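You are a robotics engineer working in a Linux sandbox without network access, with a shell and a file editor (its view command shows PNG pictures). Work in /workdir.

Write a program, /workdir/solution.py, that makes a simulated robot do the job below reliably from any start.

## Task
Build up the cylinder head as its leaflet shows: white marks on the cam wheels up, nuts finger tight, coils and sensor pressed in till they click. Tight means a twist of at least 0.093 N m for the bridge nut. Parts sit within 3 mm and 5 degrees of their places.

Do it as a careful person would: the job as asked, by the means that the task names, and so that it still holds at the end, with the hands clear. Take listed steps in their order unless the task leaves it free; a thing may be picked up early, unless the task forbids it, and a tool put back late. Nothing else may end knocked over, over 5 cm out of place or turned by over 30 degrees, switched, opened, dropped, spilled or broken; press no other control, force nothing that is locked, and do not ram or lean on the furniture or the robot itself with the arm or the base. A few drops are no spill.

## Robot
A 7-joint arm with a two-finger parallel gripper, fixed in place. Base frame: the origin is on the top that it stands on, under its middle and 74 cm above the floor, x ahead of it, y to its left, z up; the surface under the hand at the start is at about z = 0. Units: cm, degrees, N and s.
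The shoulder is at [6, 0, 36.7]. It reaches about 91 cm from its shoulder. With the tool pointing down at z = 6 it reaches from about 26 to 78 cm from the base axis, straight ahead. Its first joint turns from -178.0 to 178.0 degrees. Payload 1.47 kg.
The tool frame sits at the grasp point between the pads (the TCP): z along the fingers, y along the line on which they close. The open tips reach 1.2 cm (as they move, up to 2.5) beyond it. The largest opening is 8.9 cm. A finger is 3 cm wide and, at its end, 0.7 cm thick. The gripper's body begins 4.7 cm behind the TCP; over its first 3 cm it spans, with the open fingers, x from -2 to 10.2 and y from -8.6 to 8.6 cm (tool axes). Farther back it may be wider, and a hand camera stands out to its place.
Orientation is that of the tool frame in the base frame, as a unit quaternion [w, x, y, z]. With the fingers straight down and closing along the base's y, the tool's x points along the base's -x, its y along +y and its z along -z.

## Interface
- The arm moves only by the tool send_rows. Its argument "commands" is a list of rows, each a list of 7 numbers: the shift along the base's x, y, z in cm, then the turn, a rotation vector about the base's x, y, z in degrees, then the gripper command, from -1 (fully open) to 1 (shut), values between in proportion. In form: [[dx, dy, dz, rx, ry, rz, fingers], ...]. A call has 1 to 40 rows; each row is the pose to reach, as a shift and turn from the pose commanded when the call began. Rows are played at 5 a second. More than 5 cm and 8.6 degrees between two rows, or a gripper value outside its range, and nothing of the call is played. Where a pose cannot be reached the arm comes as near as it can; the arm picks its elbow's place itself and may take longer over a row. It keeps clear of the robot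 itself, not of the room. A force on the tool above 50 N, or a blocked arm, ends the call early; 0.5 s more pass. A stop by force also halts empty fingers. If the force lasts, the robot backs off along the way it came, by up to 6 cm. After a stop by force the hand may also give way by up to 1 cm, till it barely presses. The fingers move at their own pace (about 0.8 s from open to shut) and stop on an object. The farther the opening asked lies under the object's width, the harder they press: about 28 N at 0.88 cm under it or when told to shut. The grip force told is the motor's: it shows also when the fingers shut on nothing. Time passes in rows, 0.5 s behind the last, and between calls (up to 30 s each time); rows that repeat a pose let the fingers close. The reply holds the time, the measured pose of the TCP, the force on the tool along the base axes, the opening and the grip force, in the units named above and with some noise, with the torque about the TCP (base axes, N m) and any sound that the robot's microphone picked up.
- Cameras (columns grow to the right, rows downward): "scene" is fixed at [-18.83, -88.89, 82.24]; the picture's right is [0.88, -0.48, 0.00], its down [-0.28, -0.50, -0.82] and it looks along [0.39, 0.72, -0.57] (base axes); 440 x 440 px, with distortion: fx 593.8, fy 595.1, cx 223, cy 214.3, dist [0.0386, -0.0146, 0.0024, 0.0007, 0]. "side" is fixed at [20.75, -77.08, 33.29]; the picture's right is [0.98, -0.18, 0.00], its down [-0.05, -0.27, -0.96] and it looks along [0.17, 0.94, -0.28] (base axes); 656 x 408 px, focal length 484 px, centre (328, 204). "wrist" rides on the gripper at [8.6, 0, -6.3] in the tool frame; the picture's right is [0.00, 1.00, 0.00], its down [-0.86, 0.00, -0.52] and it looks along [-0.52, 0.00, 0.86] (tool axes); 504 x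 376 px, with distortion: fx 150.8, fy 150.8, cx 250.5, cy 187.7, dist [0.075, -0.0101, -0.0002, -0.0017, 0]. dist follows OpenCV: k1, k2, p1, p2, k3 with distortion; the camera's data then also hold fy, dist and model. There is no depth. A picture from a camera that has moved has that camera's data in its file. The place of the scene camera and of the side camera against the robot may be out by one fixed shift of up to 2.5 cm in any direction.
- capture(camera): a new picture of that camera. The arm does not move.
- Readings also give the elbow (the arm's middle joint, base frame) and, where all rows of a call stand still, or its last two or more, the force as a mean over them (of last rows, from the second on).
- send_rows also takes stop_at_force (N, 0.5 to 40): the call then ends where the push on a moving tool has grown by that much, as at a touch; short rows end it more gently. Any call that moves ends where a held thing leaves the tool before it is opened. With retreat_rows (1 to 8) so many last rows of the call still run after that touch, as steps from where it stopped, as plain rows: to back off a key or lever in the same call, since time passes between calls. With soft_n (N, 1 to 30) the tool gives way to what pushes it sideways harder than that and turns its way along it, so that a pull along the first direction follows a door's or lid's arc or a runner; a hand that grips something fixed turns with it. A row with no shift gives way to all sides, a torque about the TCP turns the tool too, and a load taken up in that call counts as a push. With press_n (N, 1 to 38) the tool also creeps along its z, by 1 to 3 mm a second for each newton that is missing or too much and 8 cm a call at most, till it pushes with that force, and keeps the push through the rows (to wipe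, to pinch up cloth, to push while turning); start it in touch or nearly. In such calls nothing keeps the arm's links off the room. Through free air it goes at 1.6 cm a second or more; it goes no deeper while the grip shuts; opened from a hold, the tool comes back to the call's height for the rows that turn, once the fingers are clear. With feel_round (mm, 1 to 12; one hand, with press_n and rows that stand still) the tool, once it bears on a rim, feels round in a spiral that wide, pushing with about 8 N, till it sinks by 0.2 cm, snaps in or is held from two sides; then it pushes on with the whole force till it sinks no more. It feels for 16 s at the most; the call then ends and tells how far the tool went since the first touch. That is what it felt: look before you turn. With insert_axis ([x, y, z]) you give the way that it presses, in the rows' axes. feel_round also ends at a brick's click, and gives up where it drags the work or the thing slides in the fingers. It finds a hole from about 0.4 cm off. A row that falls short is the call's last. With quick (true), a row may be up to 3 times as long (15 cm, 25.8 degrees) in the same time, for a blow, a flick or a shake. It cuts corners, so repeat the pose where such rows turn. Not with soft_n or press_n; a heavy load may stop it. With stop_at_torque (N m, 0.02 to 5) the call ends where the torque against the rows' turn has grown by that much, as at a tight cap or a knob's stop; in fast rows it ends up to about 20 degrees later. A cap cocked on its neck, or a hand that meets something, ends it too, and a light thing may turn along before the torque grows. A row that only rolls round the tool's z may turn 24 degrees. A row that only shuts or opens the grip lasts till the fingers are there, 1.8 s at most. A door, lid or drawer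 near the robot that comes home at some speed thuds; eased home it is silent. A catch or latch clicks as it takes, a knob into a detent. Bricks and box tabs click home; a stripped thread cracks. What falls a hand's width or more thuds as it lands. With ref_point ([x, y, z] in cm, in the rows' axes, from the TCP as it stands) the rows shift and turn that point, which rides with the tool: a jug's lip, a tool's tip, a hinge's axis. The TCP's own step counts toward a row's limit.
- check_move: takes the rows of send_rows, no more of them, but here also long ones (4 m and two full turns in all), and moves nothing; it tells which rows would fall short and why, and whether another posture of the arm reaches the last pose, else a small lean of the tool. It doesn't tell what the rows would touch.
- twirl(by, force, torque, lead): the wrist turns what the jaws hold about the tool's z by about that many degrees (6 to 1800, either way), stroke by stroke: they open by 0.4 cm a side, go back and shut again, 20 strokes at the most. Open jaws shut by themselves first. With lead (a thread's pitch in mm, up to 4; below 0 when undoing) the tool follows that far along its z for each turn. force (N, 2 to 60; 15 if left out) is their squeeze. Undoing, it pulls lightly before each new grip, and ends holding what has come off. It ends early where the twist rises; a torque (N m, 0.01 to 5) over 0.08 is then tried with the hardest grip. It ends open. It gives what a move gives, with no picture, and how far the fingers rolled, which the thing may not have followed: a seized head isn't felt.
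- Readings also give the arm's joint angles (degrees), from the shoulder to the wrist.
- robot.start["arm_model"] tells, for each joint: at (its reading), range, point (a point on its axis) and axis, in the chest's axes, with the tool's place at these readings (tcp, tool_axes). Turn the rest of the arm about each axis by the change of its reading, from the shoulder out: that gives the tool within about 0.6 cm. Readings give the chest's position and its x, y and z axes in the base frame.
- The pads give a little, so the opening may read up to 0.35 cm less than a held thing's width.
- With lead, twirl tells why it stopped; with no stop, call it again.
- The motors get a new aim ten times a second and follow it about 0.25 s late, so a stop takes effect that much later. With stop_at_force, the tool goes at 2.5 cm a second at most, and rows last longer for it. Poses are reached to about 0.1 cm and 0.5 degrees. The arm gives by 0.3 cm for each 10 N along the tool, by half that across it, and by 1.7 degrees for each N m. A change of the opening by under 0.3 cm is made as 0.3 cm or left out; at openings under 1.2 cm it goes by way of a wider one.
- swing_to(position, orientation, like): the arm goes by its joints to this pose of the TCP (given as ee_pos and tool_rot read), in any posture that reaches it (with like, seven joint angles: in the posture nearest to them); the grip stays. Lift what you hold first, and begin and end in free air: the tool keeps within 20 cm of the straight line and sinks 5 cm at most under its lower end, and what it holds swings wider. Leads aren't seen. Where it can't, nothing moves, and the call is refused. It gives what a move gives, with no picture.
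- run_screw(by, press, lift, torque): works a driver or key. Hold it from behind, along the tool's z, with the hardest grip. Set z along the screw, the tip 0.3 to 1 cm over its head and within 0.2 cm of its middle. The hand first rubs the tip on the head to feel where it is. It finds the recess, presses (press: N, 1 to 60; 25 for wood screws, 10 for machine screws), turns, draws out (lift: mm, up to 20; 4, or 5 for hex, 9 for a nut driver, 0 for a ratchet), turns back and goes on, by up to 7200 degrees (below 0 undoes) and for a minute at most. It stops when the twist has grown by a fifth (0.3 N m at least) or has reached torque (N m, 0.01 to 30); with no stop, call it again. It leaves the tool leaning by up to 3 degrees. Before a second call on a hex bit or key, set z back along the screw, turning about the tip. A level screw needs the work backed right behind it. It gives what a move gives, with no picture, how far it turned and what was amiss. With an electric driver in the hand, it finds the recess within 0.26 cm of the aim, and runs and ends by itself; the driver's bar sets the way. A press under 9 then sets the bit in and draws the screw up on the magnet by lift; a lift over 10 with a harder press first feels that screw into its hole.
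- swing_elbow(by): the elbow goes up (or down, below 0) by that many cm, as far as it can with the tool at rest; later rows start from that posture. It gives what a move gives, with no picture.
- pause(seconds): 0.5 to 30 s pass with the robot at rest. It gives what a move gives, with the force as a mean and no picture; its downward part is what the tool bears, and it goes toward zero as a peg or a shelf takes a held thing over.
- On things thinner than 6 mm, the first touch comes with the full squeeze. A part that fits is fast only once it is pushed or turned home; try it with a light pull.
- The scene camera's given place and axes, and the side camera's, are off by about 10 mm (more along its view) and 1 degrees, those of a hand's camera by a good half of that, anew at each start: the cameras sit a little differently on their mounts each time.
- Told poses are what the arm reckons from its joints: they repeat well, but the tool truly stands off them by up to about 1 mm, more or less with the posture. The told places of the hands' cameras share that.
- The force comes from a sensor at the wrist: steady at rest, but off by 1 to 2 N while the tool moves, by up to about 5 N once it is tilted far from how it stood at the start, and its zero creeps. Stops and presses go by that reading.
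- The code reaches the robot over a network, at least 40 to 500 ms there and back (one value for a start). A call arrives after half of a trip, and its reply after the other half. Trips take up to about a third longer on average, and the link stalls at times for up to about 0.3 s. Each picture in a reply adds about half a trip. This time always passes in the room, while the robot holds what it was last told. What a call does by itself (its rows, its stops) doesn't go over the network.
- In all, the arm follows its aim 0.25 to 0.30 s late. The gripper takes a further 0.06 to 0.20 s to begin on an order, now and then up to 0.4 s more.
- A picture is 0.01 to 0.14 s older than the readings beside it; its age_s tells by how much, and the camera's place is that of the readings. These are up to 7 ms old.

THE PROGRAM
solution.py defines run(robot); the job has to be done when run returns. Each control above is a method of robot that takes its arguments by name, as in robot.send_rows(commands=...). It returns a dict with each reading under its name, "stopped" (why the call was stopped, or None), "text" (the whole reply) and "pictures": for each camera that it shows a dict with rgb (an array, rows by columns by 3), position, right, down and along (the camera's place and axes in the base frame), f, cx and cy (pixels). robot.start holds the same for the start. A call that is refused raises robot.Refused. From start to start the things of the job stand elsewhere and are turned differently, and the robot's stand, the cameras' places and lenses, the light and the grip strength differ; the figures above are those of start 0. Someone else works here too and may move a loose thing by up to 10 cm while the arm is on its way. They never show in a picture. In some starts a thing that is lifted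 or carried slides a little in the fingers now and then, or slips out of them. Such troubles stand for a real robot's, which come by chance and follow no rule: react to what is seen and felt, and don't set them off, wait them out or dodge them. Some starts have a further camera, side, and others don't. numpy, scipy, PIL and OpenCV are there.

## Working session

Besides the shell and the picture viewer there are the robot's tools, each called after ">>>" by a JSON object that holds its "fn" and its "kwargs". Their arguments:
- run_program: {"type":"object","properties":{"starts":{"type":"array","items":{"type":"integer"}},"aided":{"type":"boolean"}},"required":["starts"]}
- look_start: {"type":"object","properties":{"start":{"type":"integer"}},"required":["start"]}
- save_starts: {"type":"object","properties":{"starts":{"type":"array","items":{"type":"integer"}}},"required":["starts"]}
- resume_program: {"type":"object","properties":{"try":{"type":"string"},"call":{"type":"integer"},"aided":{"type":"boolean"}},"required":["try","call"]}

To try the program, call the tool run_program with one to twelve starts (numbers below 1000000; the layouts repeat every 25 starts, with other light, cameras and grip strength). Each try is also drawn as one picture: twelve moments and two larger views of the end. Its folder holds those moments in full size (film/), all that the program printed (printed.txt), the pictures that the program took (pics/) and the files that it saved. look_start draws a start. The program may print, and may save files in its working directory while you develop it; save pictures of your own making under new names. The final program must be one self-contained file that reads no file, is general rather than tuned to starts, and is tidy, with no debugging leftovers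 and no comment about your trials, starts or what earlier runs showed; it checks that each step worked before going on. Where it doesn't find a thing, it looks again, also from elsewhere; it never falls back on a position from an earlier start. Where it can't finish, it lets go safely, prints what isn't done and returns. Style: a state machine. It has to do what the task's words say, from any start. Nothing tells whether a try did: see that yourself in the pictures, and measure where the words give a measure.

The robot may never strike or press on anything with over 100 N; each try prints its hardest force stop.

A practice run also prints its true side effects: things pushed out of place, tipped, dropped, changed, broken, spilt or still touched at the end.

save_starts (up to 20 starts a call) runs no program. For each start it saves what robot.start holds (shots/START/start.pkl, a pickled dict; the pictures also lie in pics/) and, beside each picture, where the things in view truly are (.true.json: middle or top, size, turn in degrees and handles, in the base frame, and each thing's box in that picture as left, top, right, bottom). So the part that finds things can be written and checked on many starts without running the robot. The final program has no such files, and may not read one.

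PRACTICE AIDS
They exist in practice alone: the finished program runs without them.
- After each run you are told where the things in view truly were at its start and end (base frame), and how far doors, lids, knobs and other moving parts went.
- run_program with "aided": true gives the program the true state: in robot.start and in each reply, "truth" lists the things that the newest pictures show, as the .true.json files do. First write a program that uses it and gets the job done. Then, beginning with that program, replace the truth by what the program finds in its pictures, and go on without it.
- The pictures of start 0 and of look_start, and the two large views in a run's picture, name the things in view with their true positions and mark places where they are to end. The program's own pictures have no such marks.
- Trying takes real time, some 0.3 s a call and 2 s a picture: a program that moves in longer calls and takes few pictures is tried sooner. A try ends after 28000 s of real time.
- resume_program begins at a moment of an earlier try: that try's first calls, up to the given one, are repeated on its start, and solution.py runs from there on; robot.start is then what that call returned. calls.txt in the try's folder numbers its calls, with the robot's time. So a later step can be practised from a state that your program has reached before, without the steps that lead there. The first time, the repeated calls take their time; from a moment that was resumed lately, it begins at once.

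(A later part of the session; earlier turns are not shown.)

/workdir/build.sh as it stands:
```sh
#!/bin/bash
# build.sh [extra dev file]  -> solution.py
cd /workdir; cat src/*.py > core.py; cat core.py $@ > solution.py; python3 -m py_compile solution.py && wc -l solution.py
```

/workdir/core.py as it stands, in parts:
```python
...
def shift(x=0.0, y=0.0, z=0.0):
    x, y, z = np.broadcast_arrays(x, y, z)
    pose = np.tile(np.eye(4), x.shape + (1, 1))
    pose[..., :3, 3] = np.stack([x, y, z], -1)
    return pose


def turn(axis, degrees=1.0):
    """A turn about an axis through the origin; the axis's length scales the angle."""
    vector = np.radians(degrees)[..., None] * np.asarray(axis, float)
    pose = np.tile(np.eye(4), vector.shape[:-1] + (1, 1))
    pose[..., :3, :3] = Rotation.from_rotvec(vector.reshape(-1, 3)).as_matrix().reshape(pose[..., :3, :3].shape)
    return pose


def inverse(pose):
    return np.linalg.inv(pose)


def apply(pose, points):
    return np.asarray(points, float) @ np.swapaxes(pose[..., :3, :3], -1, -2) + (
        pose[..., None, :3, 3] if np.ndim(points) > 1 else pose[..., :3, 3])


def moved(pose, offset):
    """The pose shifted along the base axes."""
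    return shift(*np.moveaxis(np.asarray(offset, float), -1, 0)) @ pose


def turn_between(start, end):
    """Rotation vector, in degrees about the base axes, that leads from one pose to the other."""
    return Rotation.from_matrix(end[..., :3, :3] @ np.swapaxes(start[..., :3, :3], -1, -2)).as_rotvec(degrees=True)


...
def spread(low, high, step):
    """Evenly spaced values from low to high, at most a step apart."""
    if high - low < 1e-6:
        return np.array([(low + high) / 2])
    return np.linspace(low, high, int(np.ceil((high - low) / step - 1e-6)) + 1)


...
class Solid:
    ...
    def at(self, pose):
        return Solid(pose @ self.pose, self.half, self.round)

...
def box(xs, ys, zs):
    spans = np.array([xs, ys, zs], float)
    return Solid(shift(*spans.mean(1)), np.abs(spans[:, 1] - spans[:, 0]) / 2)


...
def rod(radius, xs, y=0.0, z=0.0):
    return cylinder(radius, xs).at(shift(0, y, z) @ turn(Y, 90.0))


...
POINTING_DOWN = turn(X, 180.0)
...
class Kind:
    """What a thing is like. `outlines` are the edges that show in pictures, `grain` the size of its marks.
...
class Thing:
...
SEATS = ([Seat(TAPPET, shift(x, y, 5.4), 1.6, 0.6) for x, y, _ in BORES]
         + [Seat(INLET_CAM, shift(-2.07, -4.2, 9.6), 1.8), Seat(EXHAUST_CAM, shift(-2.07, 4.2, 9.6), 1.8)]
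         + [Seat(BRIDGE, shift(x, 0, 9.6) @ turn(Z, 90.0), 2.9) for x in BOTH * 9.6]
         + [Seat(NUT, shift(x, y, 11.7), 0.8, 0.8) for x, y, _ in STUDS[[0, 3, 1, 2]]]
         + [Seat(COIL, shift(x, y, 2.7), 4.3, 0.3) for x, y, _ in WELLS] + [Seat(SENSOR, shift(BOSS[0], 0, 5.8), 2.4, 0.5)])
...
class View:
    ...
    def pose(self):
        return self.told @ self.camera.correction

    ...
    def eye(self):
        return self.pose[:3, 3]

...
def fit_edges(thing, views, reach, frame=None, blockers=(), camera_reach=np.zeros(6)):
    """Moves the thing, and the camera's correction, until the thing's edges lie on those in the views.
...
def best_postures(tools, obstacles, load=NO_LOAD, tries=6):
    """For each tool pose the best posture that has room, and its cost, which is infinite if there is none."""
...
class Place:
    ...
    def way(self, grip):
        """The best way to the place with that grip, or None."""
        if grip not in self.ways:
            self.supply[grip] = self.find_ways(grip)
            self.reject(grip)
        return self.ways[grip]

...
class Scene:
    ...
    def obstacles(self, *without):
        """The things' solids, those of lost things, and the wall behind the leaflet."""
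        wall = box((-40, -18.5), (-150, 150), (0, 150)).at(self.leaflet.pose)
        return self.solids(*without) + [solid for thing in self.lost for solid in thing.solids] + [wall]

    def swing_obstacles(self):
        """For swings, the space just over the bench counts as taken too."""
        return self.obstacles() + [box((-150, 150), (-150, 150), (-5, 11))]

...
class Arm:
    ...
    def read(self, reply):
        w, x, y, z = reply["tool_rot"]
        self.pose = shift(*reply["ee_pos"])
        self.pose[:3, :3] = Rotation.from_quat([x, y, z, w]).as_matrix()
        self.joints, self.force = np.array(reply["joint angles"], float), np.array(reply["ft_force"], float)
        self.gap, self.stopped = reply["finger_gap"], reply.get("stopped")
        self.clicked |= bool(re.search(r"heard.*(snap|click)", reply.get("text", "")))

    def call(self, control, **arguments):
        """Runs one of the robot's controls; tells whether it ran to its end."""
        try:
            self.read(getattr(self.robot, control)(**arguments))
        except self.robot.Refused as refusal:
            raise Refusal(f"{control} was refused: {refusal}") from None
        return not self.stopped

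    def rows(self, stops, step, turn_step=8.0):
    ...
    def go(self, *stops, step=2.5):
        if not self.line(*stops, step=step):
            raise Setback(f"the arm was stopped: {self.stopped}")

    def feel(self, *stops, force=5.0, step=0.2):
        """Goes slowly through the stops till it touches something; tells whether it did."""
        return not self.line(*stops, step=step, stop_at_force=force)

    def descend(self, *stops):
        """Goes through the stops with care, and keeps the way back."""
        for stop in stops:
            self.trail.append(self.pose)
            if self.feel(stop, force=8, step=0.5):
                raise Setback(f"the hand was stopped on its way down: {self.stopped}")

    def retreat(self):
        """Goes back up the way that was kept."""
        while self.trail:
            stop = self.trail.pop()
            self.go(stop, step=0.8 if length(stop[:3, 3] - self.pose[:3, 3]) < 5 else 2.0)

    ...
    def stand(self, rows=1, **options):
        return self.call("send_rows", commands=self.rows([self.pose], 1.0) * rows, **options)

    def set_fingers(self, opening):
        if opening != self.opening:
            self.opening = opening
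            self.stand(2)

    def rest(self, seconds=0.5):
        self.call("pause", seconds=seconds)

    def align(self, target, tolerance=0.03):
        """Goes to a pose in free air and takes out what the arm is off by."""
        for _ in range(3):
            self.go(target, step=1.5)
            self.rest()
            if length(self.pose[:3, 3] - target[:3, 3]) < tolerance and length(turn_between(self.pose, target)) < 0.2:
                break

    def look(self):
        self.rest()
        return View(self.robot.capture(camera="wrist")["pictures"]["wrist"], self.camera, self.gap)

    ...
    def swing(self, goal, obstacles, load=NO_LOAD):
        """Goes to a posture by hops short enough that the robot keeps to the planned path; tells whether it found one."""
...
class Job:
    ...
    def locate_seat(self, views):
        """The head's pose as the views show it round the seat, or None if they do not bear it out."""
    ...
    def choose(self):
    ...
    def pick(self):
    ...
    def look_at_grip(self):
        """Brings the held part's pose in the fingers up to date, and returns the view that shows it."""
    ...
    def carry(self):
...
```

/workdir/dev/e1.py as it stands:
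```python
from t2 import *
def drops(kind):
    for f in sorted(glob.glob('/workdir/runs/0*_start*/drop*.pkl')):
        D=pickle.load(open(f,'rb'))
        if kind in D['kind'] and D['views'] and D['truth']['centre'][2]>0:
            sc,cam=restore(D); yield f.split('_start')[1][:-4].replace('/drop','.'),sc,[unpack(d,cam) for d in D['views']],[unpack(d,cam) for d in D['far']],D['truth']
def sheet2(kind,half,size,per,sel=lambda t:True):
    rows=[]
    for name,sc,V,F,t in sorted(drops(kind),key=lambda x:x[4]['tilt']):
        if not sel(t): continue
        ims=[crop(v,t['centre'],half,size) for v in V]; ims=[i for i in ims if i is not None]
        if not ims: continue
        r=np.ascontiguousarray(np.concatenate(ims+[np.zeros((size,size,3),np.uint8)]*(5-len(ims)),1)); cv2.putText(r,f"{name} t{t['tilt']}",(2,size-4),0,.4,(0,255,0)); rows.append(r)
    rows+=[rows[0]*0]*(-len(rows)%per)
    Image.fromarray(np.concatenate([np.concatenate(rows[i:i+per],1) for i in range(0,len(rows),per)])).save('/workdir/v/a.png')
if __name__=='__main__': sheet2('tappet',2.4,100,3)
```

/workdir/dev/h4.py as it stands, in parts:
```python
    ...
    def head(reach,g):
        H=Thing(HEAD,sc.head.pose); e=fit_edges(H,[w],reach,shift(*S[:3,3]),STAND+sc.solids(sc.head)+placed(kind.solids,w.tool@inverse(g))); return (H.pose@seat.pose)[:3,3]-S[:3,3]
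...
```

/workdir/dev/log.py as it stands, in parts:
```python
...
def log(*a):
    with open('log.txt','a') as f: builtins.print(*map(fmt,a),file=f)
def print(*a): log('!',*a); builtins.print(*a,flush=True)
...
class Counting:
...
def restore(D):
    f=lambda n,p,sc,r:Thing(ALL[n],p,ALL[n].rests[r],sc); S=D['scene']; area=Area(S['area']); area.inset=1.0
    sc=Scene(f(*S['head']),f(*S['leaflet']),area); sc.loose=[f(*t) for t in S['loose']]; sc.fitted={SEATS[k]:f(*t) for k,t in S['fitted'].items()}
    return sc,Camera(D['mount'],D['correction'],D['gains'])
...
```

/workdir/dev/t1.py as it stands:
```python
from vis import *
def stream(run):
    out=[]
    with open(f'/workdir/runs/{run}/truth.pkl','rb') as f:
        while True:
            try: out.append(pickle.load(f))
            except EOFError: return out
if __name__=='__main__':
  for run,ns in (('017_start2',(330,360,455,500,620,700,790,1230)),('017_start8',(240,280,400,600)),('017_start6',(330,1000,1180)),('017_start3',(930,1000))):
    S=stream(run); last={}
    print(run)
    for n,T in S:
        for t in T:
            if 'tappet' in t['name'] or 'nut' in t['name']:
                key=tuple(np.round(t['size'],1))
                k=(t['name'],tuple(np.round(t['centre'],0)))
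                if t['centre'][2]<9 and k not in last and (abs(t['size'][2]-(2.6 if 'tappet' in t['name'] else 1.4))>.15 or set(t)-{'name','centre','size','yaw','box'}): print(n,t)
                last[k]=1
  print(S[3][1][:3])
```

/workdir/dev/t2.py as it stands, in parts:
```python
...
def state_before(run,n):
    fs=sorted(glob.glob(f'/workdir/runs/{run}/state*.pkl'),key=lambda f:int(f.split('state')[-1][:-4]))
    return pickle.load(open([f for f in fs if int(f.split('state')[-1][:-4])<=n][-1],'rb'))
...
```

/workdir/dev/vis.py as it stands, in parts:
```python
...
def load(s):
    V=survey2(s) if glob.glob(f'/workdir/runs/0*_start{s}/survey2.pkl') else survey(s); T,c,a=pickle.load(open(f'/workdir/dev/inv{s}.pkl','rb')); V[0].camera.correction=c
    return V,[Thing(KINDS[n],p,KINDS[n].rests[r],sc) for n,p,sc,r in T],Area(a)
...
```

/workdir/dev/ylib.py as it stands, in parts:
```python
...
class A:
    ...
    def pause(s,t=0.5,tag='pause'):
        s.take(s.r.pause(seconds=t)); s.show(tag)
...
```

View /workdir/v/a.png

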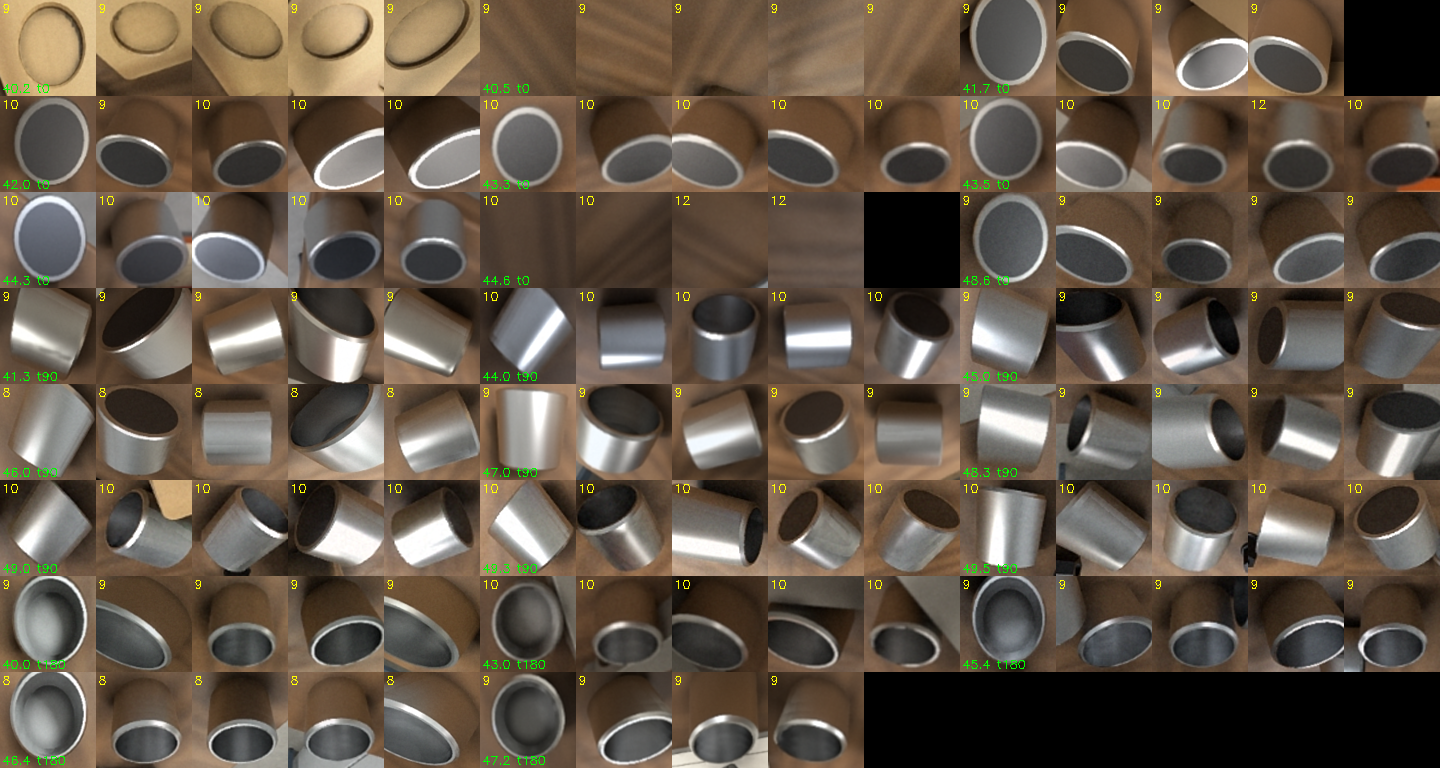

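```bash
cd /workdir/dev; python3 -c "
from e1 import *
sheet2('nut',1.3,96,3,lambda t:t['tilt']>0 or t['centre'][2]<1 )
import shutil; shutil.copy('/workdir/v/a.png','/workdir/v/b.png')
sheet2('bridge',8.5,280,1,lambda t:t['tilt']==180 or t['tilt']==90)
im=Image.open('/workdir/v/a.png'); a=np.array(im); Image.fromarray(np.concatenate([a[280:840],a[-280:]])).save('/workdir/v/a.png')"
```

```text
(no output)
```

View /workdir/v/b.png

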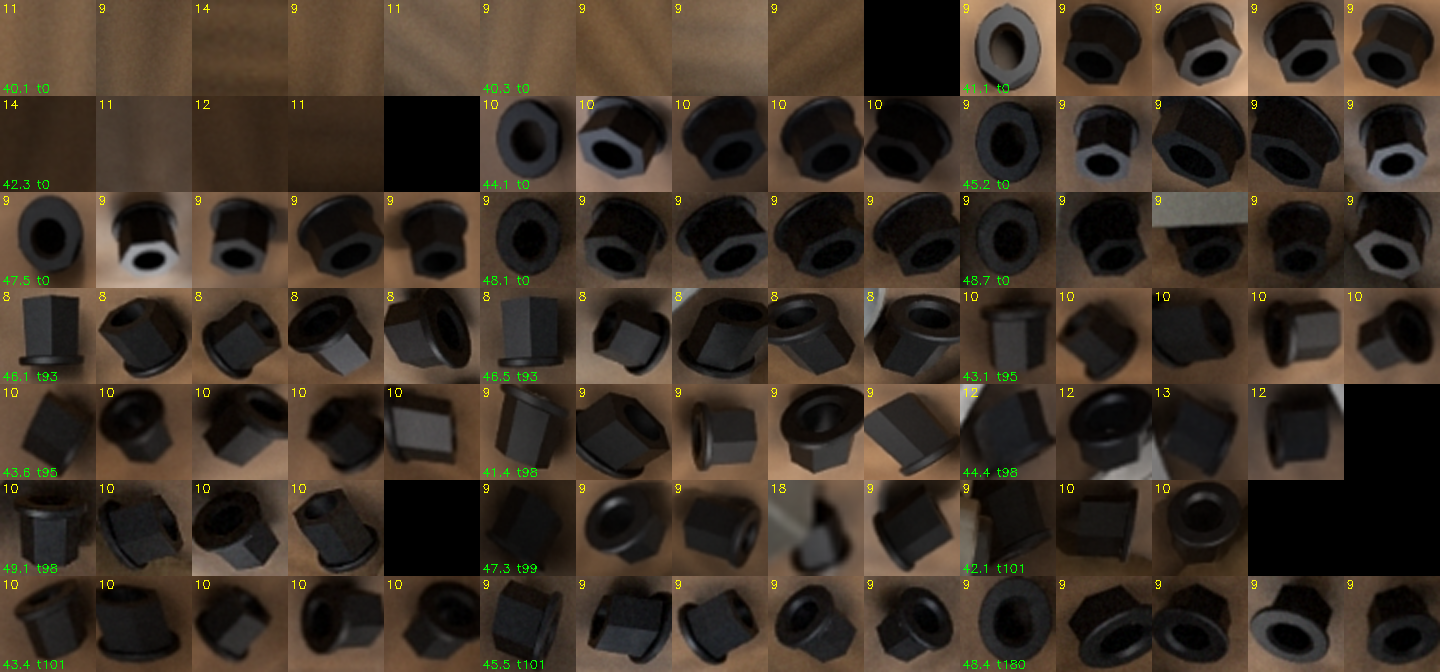

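View /workdir/v/a.png

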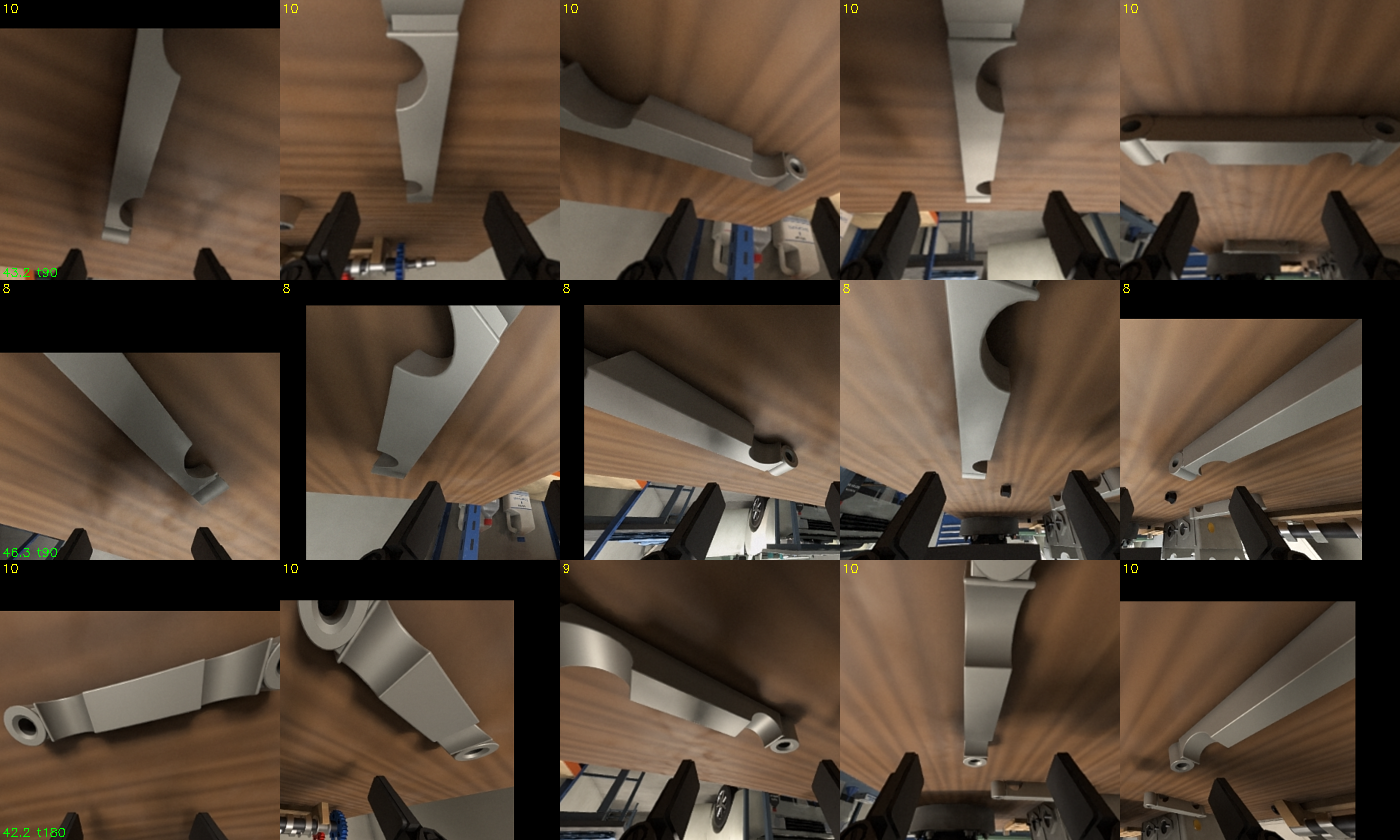

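```bash
cd /workdir; grep -A22 "TIGHTEN.*t1042" runs/017_start7/log.txt | cut -c1-200; grep -A12 "TIGHTEN.*t1120" runs/017_start7/log.txt | cut -c1-200; python3 - <<'E'
import re,glob,collections,numpy as np
np.set_printoptions(precision=2,suppress=True,linewidth=200)
R=collections.defaultdict(list)
for f in sorted(glob.glob('/workdir/runs/017_start*/log.txt')):
    kind=None
    for l in open(f):
        if m:=re.match(r'  plan \d+ (\w+)',l): kind=m[1]
        if m:=re.match(r'  check (\S+) \[(\S+) (\S+) (\S+)\]',l): R[kind].append((float(m[1]) if m[1]!='None' else 0,float(m[4])))
for k,v in R.items(): v=np.array(v); print(k,len(v),'edges',np.percentile(v[:,0],[0,5,50,100]),'dz',np.percentile(v[:,1],[0,5,50,95,100]))
E
```

```text
TIGHTEN #749 t1042 cpu52 m213
  twirl [-0.03 0.04 -0.23] -40.90 0.00 the grip shut on nothing fingers rolled: 60.0
CHECK #753 t1065 cpu52 m213
  head 0.66 [-0.00 -0.02 -0.00] T[0.00 0.01 0.05]
  check 0.46 [0.03 -0.00 -0.64] [0.00 0.00 -0.00] T[0.45 -4.90 -4.36]
CHOOSE #755 t1066 cpu52 m213
  plan 13 nut [33.8 -28.5 0.46]  1.12 w 1.40 lean 0 0
PICK #755 t1066 cpu52 m213
  confirm 0.82 0.96 [33.9 -28.5 0.46] [0.08 0.01 0.00] T[14.48 12.88 0.24]
  confirm 0.80 0.97 [33.9 -28.5 0.46] [-0.05 0.01 0.00] T[14.53 12.87 0.24]
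  shut 1.33 1.40 [-0.04 0.04 -0.01] [0.70 -0.10 0.10]
  hand ref 774 0.72 0.72 [-0.01 0.01 0.02] 1.28 1.33 T[-0.04 0.19 0.04]
CARRY #777 t1100 cpu52 m213
  hand now 779 0.72 0.72 [-0.20 -0.00 0.18] 0.44 1.33 T[14.51 13.00 -17.43]
INSERT #782 t1105 cpu52 m213
  hand now 784 0.81 0.80 [-0.15 0.01 0.13] -0.38 1.33 T[-15.21 12.52 -10.38]
  head 0.76 [-0.05 0.05 0.07] T[0.00 0.01 0.05]
  hand now 788 0.77 0.77 [0.41 -0.01 -0.35] 4.98 1.33 T[-0.22 0.07 -0.07]
  head 0.75 [-0.04 0.04 0.09] T[0.00 0.01 0.05]
  lowered True 0.17 [2.60 3.10 -1.70] 1.33
TIGHTEN #795 t1120 cpu52 m213
  twirl [0.07 0.04 -0.33] 16.10 2.13 None fingers rolled: 720.0
  twirl [0.01 0.05 -0.54] 15.80 2.13 None fingers rolled: 720.0
TIGHTEN #795 t1120 cpu52 m213
  twirl [0.07 0.04 -0.33] 16.10 2.13 None fingers rolled: 720.0
  twirl [0.01 0.05 -0.54] 15.80 2.13 None fingers rolled: 720.0
  twirl [0.15 0.08 -0.78] 15.60 2.13 None fingers rolled: 720.0
  twirl [0.17 0.07 -0.79] 21.20 2.13 the twist at the wrist rose to the torque asked for fingers rolled: 2.0
CHECK #802 t1280 cpu53 m213
  head 0.76 [-0.08 0.02 0.01] T[0.00 0.01 0.05]
  check 0.74 [-0.03 0.03 0.01] [0.00 0.00 0.00] T[8.86 -11.65 -11.46]
CHOOSE #804 t1282 cpu53 m213
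  plan 14 nut [48.5 -15.74 0.46]  1.42 w 1.40 lean 0 0
PICK #804 t1282 cpu53 m213
  confirm 0.76 0.78 [48.4 -15.67 0.46] [-0.04 0.07 0.00] T[-0.02 0.07 0.24]
  confirm 0.77 0.75 [48.4 -15.67 0.46] [-0.04 -0.00 0.00] T[0.02 0.07 0.24]
tappet 78 edges [0.39 0.79 0.92 0.99] dz [-0.94 -0.16 -0.01  0.11  0.15]
inlet 9 edges [0.56 0.59 0.7  0.74] dz [-0.02 -0.02  0.02  0.09  0.13]
exhaust 7 edges [0.59 0.59 0.61 0.73] dz [-0.02 -0.    0.08  0.11  0.11]
bridge 14 edges [0.59 0.67 0.81 0.89] dz [0.07 0.08 0.14 0.28 0.43]
nut 23 edges [0.46 0.48 0.62 0.77] dz [-0.64 -0.45  0.01  0.19  0.27]
coil 4 edges [0.62 0.63 0.71 0.81] dz [0.24 0.25 0.32 0.36 0.36]
```

```bash
cd /workdir; grep -B18 "TIGHTEN.*t1042" runs/017_start7/log.txt | cut -c1-200; grep -h "hand now" runs/017_start*/log.txt | wc -l;  grep -h -B8 "^TIGHTEN" runs/017_start*/log.txt | grep "lowered" | awk '{print $3}' | sort -n | tr '\n' ' '; cd dev; python3 - <<'E'
from t2 import *
run='017_start7'; sc,cam=restore(state_before(run,750)); ims=[]
for k,(n,T) in enumerate(stream(run)):
    if 725<=n<=756:
        v=kth(run,k,cam); ims.append(cv2.resize(v.rgb[130:330,150:350],None,fx=1.5,fy=1.5,interpolation=cv2.INTER_CUBIC)); print(n,[(t['centre'],t.get('tilt')) for t in T if 'nut' in t['name']])
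Image.fromarray(np.concatenate(ims,1)).save('/workdir/v/a.png')
E
```

```text
CHECK #706 t984 cpu51 m213
  head 0.75 [0.02 0.09 0.08] T[0.00 0.01 0.05]
  check 0.85 [-0.02 -0.01 0.09] [0.00 0.00 0.00] T[0.04 0.05 0.03]
CHOOSE #708 t986 cpu51 m213
  plan 12 nut [39.5 -26.1 0.46]  1.43 w 1.40 lean 0 0
PICK #708 t986 cpu51 m213
  confirm 0.78 0.96 [39.4 -26.0 0.46] [-0.03 0.12 0.00] T[0.05 -0.03 0.24]
  confirm 0.82 0.96 [39.5 -26.1 0.46] [0.01 -0.08 0.00] T[0.04 0.05 0.24]
  shut 1.33 1.40 [0.01 -0.05 0.00] [0.90 0.00 0.10]
  hand ref 728 0.31 0.35 [-0.04 0.01 0.33] -3.79 1.33 T[0.02 0.03 0.16]
CARRY #731 t1019 cpu51 m213
  hand now 733 0.71 0.71 [0.04 -0.01 -0.02] -0.29 1.33 T[-0.05 -0.01 0.12]
INSERT #736 t1027 cpu52 m213
  hand now 738 0.76 0.69 [0.61 -0.03 -0.54] 5.04 1.33 T[-0.03 0.06 0.07]
  head 0.62 [0.01 -0.03 0.02] T[0.00 0.01 0.05]
  hand now 742 0.77 0.72 [0.61 -0.03 -0.54] 4.59 1.33 T[0.01 0.08 0.05]
  head 0.60 [-0.01 -0.06 0.01] T[0.00 0.01 0.05]
  lowered True 0.28 [0.60 -0.30 0.40] 1.29
TIGHTEN #749 t1042 cpu52 m213
619
-0.01 0.08 0.09 0.13 0.13 0.15 0.15 0.16 0.17 0.18 0.19 0.19 0.22 0.22 0.25 0.28 0.29 0.35 0.37 0.37 0.39 0.42 0.45 728 [([48.4, -15.6, 0.7], 0), ([41.0, 0.4, 0.7], 0), ([39.5, -25.9, 0.7], 0)]
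733 [([48.4, -15.6, 0.7], 0), ([41.0, 0.4, 0.7], 0), ([39.5, -25.9, 18.2], 0)]
738 [([41.0, 0.4, 0.7], 0), ([16.8, 29.5, 18.1], 0), ([33.9, -28.4, 0.7], 0)]
742 [([41.0, 0.4, 0.7], 0), ([16.8, 29.5, 14.1], 0), ([33.9, -28.4, 0.7], 0)]
755 [([41.0, 0.4, 0.7], 0), ([17.1, 24.6, 7.8], 101), ([33.9, -28.4, 0.7], 0)]
```

View /workdir/v/a.png

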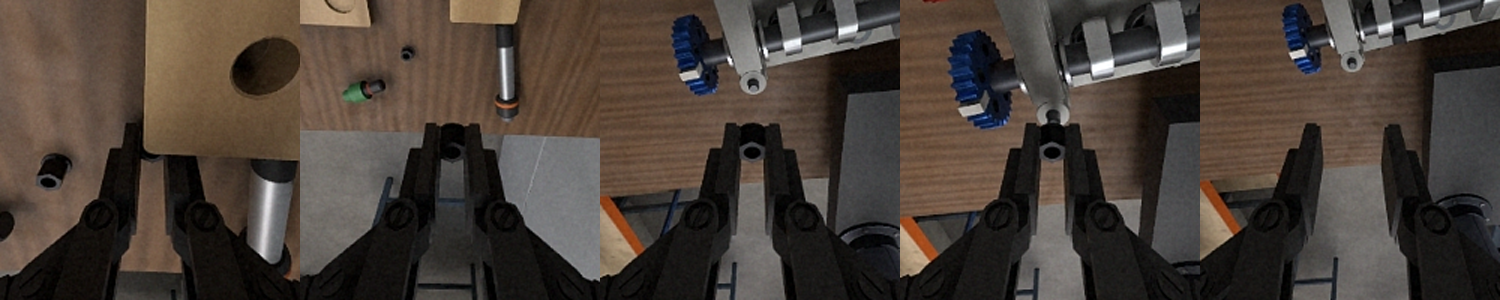

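```bash
cd /workdir && cat > dev/x_cam.py <<'E'

def wheel_kind():
    faces=(-12.05,-11.05)
    body=rod(2.95,faces); mark=box((-12.17,-10.93),(-.34,.34),(1.9,3.33)); bolt=rod(.85,(-12.7,-12))
    holes=[rod(.42,(x,x),0,-1.93).at(turn(X,a)) for x in faces for a in np.arange(0.,360,72)]
    return Kind('wheel',[body,mark,bolt],[mark]+holes,[],.4)
WHEEL=wheel_kind()
def run(robot):
    robot=Counting(robot)
    D=pickle.load(open('/workdir/runs/017_start0/state659.pkl','rb')); robot.n=659
    robot.start=dict(robot.r.pause(seconds=.5)); robot.start['pictures']=robot.r.capture(camera='wrist')['pictures']; robot.n+=2
    job=Job(robot); job.scene,job.arm.camera=restore(D); job.arm.opening=D['opening']; arm=job.arm; sc=job.scene; H=sc.head.pose
    def measure(tag):
        v=arm.look(); out=[]; R=[]
        for seat in SEATS[8:10]:
            th=Thing(WHEEL,H@seat.pose); f=th.pose@shift(-11.55); p0=th.pose
            e=fit_edges(th,[v],[.25,.12,.08,8,0,0],f,[]); d=inverse(f)@th.pose@inverse(p0)@f
            T=[t for t in robot.truth if t['name']==seat.kind.name]; R.append(turn_between(np.eye(4),d)[0])
            out+=['|',e,R[-1],d[:3,3],T[0].get('tilt') if T else None]
        log(tag,robot.n,robot.t,*out); return R
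    def tool(y,tipz,x=-15.85): return H@shift(x,y,tipz+2.45)@turn(Z,180.)@POINTING_DOWN
    arm.set_fingers(0.0)
    j,c=best_postures(tool(0,19)[None],sc.obstacles()); arm.swing(j[0],sc.swing_obstacles())
    arm.descend(tool(0,15.5)); R=measure('start')
    for k,y,by,press in ((0,-4.2,None,4),(1,4.2,None,4),(0,-4.2,-5,4),(0,-4.2,None,7),(1,4.2,4,7),(1,4.2,None,3),(0,-4.2,None,3)):
        by=R[k] if by is None else by
        arm.go(tool(y,15.5,-13.62)); arm.align(tool(y,13.3,-13.62))
        t=arm.feel(tool(y,12.2,-13.62),force=2,step=.08); a=apply(inverse(H),arm.pose[:3,3])
        arm.stand(5,press_n=press,insert_axis=[0,0,-1]); b=apply(inverse(H),arm.pose[:3,3]); p=arm.pose
        goal=moved(arm.pose,np.radians(by)*3.15*H[:3,1]); rows=arm.rows([goal],.05); arm.call('send_rows',commands=rows+rows[-1:]*4,press_n=press,insert_axis=[0,0,-1])
        log('drag',k,by,press,t,a,b,(arm.pose[:3,3]-p[:3,3])@H[:3,:3],arm.force@H[:3,:3])
        arm.go(moved(arm.pose,1*Z),step=.3); arm.go(tool(0,15.5)); R=measure('   after')
    arm.retreat()
    # nut
    job.choose(); job.pick(); job.carry(); way,seat=job.way,job.seat
    views=[job.look_at_grip()]; arm.descend(*way.loaded.stops[-2::-1]); views.append(job.look_at_grip()); head=job.locate_seat(views)
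    goal=head@inverse(H)@way.part@job.grip.tool; log('q7',arm.joints[6],inverse(job.grip.tool)[:3,3])
    stud=(goal@inverse(job.grip.tool))[:3,3]
    def about(p,pose,deg): return shift(*p)@turn(Z,-np.asarray(deg,float))@shift(*-p)@pose
    def screw(p,deg,**o): arm.call('send_rows',commands=arm.rows(list(about(p,arm.pose,spread(0,1,7.5/abs(deg))[1:]*deg)),1.0),**o)
    def pull():
        p=arm.pose; s=arm.feel(moved(p,.45*Z),force=3,step=.08); return s,arm.pose[2,3]-goal[2,3],arm.force[2]
    for off,a0 in ((0,-60),(0,-120),(.1,-60),(.2,-60),(-.2,-120),(.3,-60)):
        p=stud+off*H[:3,0]; start=about(p,moved(goal,off*H[:3,0]),a0)
        arm.align(moved(start,.5*Z)); total=0
        for i in range(7):
            t=arm.feel(moved(arm.pose,-1.2*Z),force=3,step=.1); h=arm.pose[2,3]-goal[2,3]
            screw(p,30,press_n=3,insert_axis=[0,0,-1]); total+=30; arm.rest(); h2=arm.pose[2,3]-goal[2,3]; f=arm.force
            r=pull(); log('  off',off,a0,total,t,h,h2,f,'pull',*r,arm.gap,arm.joints[6])
            if r[0]: break
        for i in range(10):
            if not r[0]: break
            screw(p,-30); r=pull(); log('     back',*r)
        if r[0]: break
        job.look_at_grip()
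    measure('end')
E
./build.sh dev/log.py dev/x_cam.py
```

```text
2351 solution.py
```

>>> {"fn": "resume_program", "kwargs": {"try": "017_start0", "call": 659, "aided": true}}

```text
start 0: the program ran to its end; ended at 1338 s after 246 calls; force stops 0; side effects: head nut is still touched; picture: runs/021_start0/film.png
truly, at the start (base frame, cm): cylinder head middle [28.0, 18.3, 6.3], turned -90.0 degrees; bucket tappet middle [42.9, 1.4, 1.3], turned 63.0 degrees; bucket tappet middle [27.8, -31.1, 1.3], turned 45.0 degrees; bucket tappet middle [21.5, -22.0, 2.3], turned 42.0 degrees; bucket tappet middle [34.5, -15.9, 1.3], turned -17.0 degrees; bucket tappet middle [33.8, -4.0, 1.3], turned -166.0 degrees; bucket tappet middle [29.0, 1.7, 1.3], turned 43.0 degrees; bucket tappet middle [22.1, -32.4, 1.3], turned -42.0 degrees; bucket tappet middle [56.7, -5.3, 1.3], turned 19.0 degrees; inlet camshaft middle [30.6, 57.1, 4.0], turned -81.0 degrees; exhaust camshaft middle [39.6, 58.6, 4.0], turned -81.0 degrees; bearing bridge middle [16.1, 50.4, 1.1], turned 133.0 degrees; bearing bridge middle [15.5, 38.2, 1.1], turned -67.0 degrees; bridge nut middle [44.3, 19.4, 0.7], turned -124.0 degrees; bridge nut middle [50.5, -16.6, 0.7], turned -129.0 degrees; bridge nut middle [51.7, -6.0, 0.7], turned -33.0 degrees
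truly, at the end (base frame, cm): cylinder head middle [28.0, 18.3, 6.3], turned -90.0 degrees; bucket tappet middle [32.2, 26.1, 6.7], turned -144.0 degrees; bucket tappet middle [23.8, 26.1, 6.7], turned -151.0 degrees; bucket tappet middle [32.2, 17.7, 6.7], turned -23.0 degrees; bucket tappet middle [32.2, 13.9, 6.7], turned -140.0 degrees; bucket tappet middle [23.8, 22.3, 6.7], turned 126.0 degrees; bucket tappet middle [32.2, 22.3, 6.7], turned -177.0 degrees; inlet camshaft middle [23.8, 22.0, 9.6], turned -90.0 degrees; exhaust camshaft middle [32.2, 22.0, 9.6], turned -90.0 degrees; bearing bridge middle [27.9, 10.5, 10.7], turned 89.0 degrees; bearing bridge middle [28.0, 29.6, 10.7], turned -90.0 degrees; bridge nut middle [21.4, 29.5, 13.4], turned 45.0 degrees; bridge nut middle [50.5, -16.6, 0.7], turned -129.0 degrees; bridge nut middle [51.7, -6.0, 0.7], turned -33.0 degrees; bridge nut middle [14.6, -24.0, 0.7], turned -171.0 degrees; ignition coil middle [56.5, -15.6, 6.8], turned 88.0 degrees
```

```bash
cd /workdir && cat runs/021_start0/log.txt | cut -c1-170
```

```text
start 667 1007.00 | 0.90 1.34 [-0.05 -0.08 0.05] 2 | 0.91 2.93 [-0.10 -0.01 0.04] 3
drag 0 1.34 4 True [-13.67 -4.20 15.20] [-13.66 -4.16 15.20] [-0.00 0.04 0.00] [1.00 0.60 6.50]
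   after 681 1026.40 | 0.90 0.38 [-0.02 -0.06 0.03] 1 | 0.90 3.08 [-0.09 0.02 0.03] 3
drag 1 3.08 4 True [-13.64 4.22 15.21] [-13.64 4.32 15.19] [-0.01 0.10 0.02] [-0.80 0.80 2.40]
   after 695 1045.60 | 0.91 0.52 [-0.04 -0.05 0.05] 1 | 0.93 2.26 [-0.11 0.02 0.04] 2
drag 0 -5 4 True [-13.60 -4.17 15.22] [-13.62 -4.12 15.21] [-0.02 -0.27 -0.03] [4.10 1.00 7.90]
   after 709 1065.40 | 0.85 3.65 [-0.08 -0.04 0.03] 4 | 0.89 2.13 [-0.13 0.01 0.04] 2
drag 0 3.65 7 True [-13.60 -4.24 15.20] [-13.68 -4.22 15.20] [-0.00 0.19 -0.01] [2.80 -0.50 7.60]
   after 723 1084.90 | 0.89 3.54 [-0.08 -0.04 0.03] 4 | 0.85 1.99 [-0.11 0.03 0.02] 2
drag 1 4 7 True [-13.62 4.24 15.22] [-13.65 4.31 15.18] [-0.02 0.12 0.04] [2.00 -0.40 5.40]
   after 737 1104.70 | 0.90 3.50 [-0.07 -0.04 0.05] 4 | 0.88 1.11 [-0.10 0.03 0.03] 1
drag 1 1.11 3 True [-13.66 4.18 15.20] [-13.66 4.17 15.20] [0.02 0.09 0.01] [-1.50 0.90 2.20]
   after 751 1123.80 | 0.89 3.67 [-0.07 -0.05 0.03] 4 | 0.88 0.45 [-0.10 0.04 0.02] 0
drag 0 3.67 3 True [-13.66 -4.25 15.21] [-13.63 -4.19 15.20] [-0.03 0.15 0.00] [0.10 0.80 1.60]
   after 765 1143.20 | 0.86 5.07 [-0.06 -0.02 0.03] 6 | 0.88 0.53 [-0.09 0.06 0.04] 0
  plan 12 nut [44.3 19.44 0.46]  1.15 w 1.40 lean 0 0
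  confirm 0.78 0.98 [44.3 19.39 0.46] [0.03 -0.05 0.00] T[-0.04 0.01 0.24]
  confirm 0.70 1.00 [44.3 19.43 0.46] [-0.05 0.03 0.00] T[0.00 -0.03 0.24]
  shut 1.32 1.40 [-0.02 0.01 0.03] [1.20 0.30 -0.10]
  hand ref 784 0.81 0.81 [0.01 -0.00 -0.01] -0.19 1.32 T[0.02 0.11 0.03]
  hand now 789 0.74 0.71 [-0.11 0.00 0.10] -0.59 1.32 T[0.03 0.17 0.01]
  hand now 793 0.65 0.60 [0.49 -0.00 -0.42] 3.92 1.32 T[-0.15 0.02 -0.04]
  hand now 797 0.71 0.71 [0.47 -0.00 -0.41] 4.81 1.32 T[-0.20 0.02 -0.00]
  head 0.58 [0.02 0.01 0.01] T[0.00 0.01 0.05]
q7 77.50 [0.12 -0.01 2.76]
  off 0 -60 30 True 0.18 0.17 [2.40 -2.00 2.60] pull True 0.17 0.00 1.27 47.50
     back False 0.59 -0.40
  hand now 811 0.82 0.80 [0.46 -0.01 -0.36] 4.01 1.27 T[-0.19 -0.12 -0.01]
  off 0 -120 30 True 0.41 0.24 [-0.60 -1.20 5.50] pull True 0.24 0.00 1.32 -13.00
     back False 0.68 -0.90
  hand now 825 0.79 0.76 [-0.03 -0.01 0.15] 0.39 1.32 T[-0.04 -0.10 -0.09]
  off 0.10 -60 30 True 0.32 0.30 [-2.40 1.00 3.00] pull True 0.30 0.20 1.27 46.20
     back False 0.70 -0.20
  hand now 839 0.27 0.84 [0.05 -0.00 0.21] -0.25 1.27 T[-0.07 0.02 -0.21]
  off 0.20 -60 30 True 0.33 0.31 [-2.10 3.50 1.50] pull True 0.31 -0.80 1.27 46.20
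     back False 0.74 -0.40
  hand now 853 0.86 0.86 [0.06 -0.00 -0.02] -0.27 1.27 T[-0.05 -0.01 0.08]
  off -0.20 -120 30 True 0.35 0.36 [0.90 1.10 2.00] pull False 0.66 -0.40 1.27 -13.00
  off -0.20 -120 60 True 0.36 0.34 [1.40 0.60 2.40] pull False 0.64 -0.50 1.27 17.00
  off -0.20 -120 90 True 0.34 0.36 [1.00 0.80 2.40] pull False 0.64 -0.30 1.27 46.00
  off -0.20 -120 120 True 0.35 0.36 [0.30 1.00 3.60] pull False 0.65 -0.40 1.27 76.20
  off -0.20 -120 150 True 0.27 0.25 [3.90 -5.70 1.80] pull True 0.25 1.00 1.27 106.50
     back True 0.26 0.80
     back True 0.29 -0.40
     back False 0.72 -0.30
  hand now 887 0.87 0.86 [0.07 -0.00 -0.05] 0.09 1.27 T[-0.04 -0.03 0.11]
  off 0.30 -60 30 True 0.50 0.47 [-1.70 4.30 3.00] pull True 0.47 -1.40 1.27 44.50
     back True 0.61 -0.30
     back False 1.04 -0.50
  hand now 903 0.28 0.72 [0.81 0.01 -0.07] 2.33 1.32 T[-0.01 0.21 -0.41]
end 905 1337.70 | 0.86 5.23 [-0.11 0.05 0.01] 6 | 0.72 -2.16 [-0.13 0.11 0.05] 3
```

```bash
cd /workdir && python3 - <<'E'
s=open('dev/x_cam.py').read()
s=s[:s.index("    def tool(y,tipz")]+'''    def tool(y,tipz,x=-15.85): return H@shift(x,y,tipz+2.1)@turn(Z,180.)@POINTING_DOWN
    arm.set_fingers(7.1)
    j,c=best_postures(tool(0,19)[None],sc.obstacles()); arm.swing(j[0],sc.swing_obstacles())
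    arm.descend(tool(0,15.5)); R=measure('start')
    for k,to,soft,shut in ((0,0,1,0),(1,0,1,0),(0,4,0,0),(0,0,0,0),(1,-4,1,5.9),(1,0,1,5.9),(0,-5.5,0,5.9),(0,0,0,5.9),(1,2,1,0),(1,0,1,0)):
        y=(-4.2,4.2)[k]
        arm.go(tool(y,14.5,-14.3)); arm.align(tool(y,13.3,-14.3))
        t=arm.feel(tool(y,9.0,-14.3),force=4,step=.4); arm.align(tool(y,9.0,-14.3)); a=apply(inverse(H),arm.pose[:3,3]); measure(' open')
        arm.opening=shut; arm.stand(5,**({'soft_n':soft} if soft else {})); arm.rest(); log('   shut',t,arm.gap,a,apply(inverse(H),arm.pose[:3,3]),arm.force@H[:3,:3],arm.stopped)
        R=measure(' held'); f=H@SEATS[8+k].pose
        arm.go(f@turn(X,to-R[k])@inverse(f)@arm.pose); measure(f' turned{k} to {to}'); log('   ',arm.force@H[:3,:3])
        arm.set_fingers(7.1); measure(' free')
        arm.go(moved(arm.pose,5*Z),step=1); arm.go(tool(0,15.5)); R=measure('after')
    arm.retreat()
'''
open('dev/x_cam.py','w').write(s)
E
./build.sh dev/log.py dev/x_cam.py
```

```text
2329 solution.py
```

>>> {"fn": "resume_program", "kwargs": {"try": "017_start0", "call": 659, "aided": true}}

```text
start 0: the program ran to its end; ended at 1355 s after 309 calls; force stops 0; side effects: none; picture: runs/022_start0/film.png
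truly, at the start (base frame, cm): cylinder head middle [28.0, 18.3, 6.3], turned -90.0 degrees; bucket tappet middle [42.9, 1.4, 1.3], turned 63.0 degrees; bucket tappet middle [27.8, -31.1, 1.3], turned 45.0 degrees; bucket tappet middle [21.5, -22.0, 2.3], turned 42.0 degrees; bucket tappet middle [34.5, -15.9, 1.3], turned -17.0 degrees; bucket tappet middle [33.8, -4.0, 1.3], turned -166.0 degrees; bucket tappet middle [29.0, 1.7, 1.3], turned 43.0 degrees; bucket tappet middle [22.1, -32.4, 1.3], turned -42.0 degrees; bucket tappet middle [56.7, -5.3, 1.3], turned 19.0 degrees; inlet camshaft middle [30.6, 57.1, 4.0], turned -81.0 degrees; exhaust camshaft middle [39.6, 58.6, 4.0], turned -81.0 degrees; bearing bridge middle [16.1, 50.4, 1.1], turned 133.0 degrees; bearing bridge middle [15.5, 38.2, 1.1], turned -67.0 degrees; bridge nut middle [44.3, 19.4, 0.7], turned -124.0 degrees; bridge nut middle [50.5, -16.6, 0.7], turned -129.0 degrees; bridge nut middle [51.7, -6.0, 0.7], turned -33.0 degrees
truly, at the end (base frame, cm): cylinder head middle [28.0, 18.3, 6.3], turned -90.0 degrees; bucket tappet middle [32.2, 26.1, 6.7], turned -144.0 degrees; bucket tappet middle [23.8, 26.1, 6.7], turned -151.0 degrees; bucket tappet middle [32.2, 17.7, 6.7], turned -23.0 degrees; bucket tappet middle [23.8, 22.3, 6.7], turned 126.0 degrees; bucket tappet middle [32.2, 22.3, 6.7], turned -177.0 degrees; inlet camshaft middle [23.8, 21.9, 9.6], turned -90.0 degrees; exhaust camshaft middle [32.2, 22.0, 9.6], turned -90.0 degrees; bearing bridge middle [28.0, 10.5, 10.7], turned 89.0 degrees; bearing bridge middle [28.0, 29.5, 10.7], turned -90.0 degrees; bridge nut middle [44.3, 19.4, 0.7], turned -124.0 degrees; bridge nut middle [50.5, -16.6, 0.7], turned -129.0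 degrees; bridge nut middle [51.7, -6.0, 0.7], turned -33.0 degrees; bridge nut middle [14.6, -24.0, 0.7], turned -171.0 degrees; ignition coil middle [56.5, -15.6, 6.8], turned 88.0 degrees; ignition coil middle [40.8, 7.3, 1.3], turned -157.0 degrees
```

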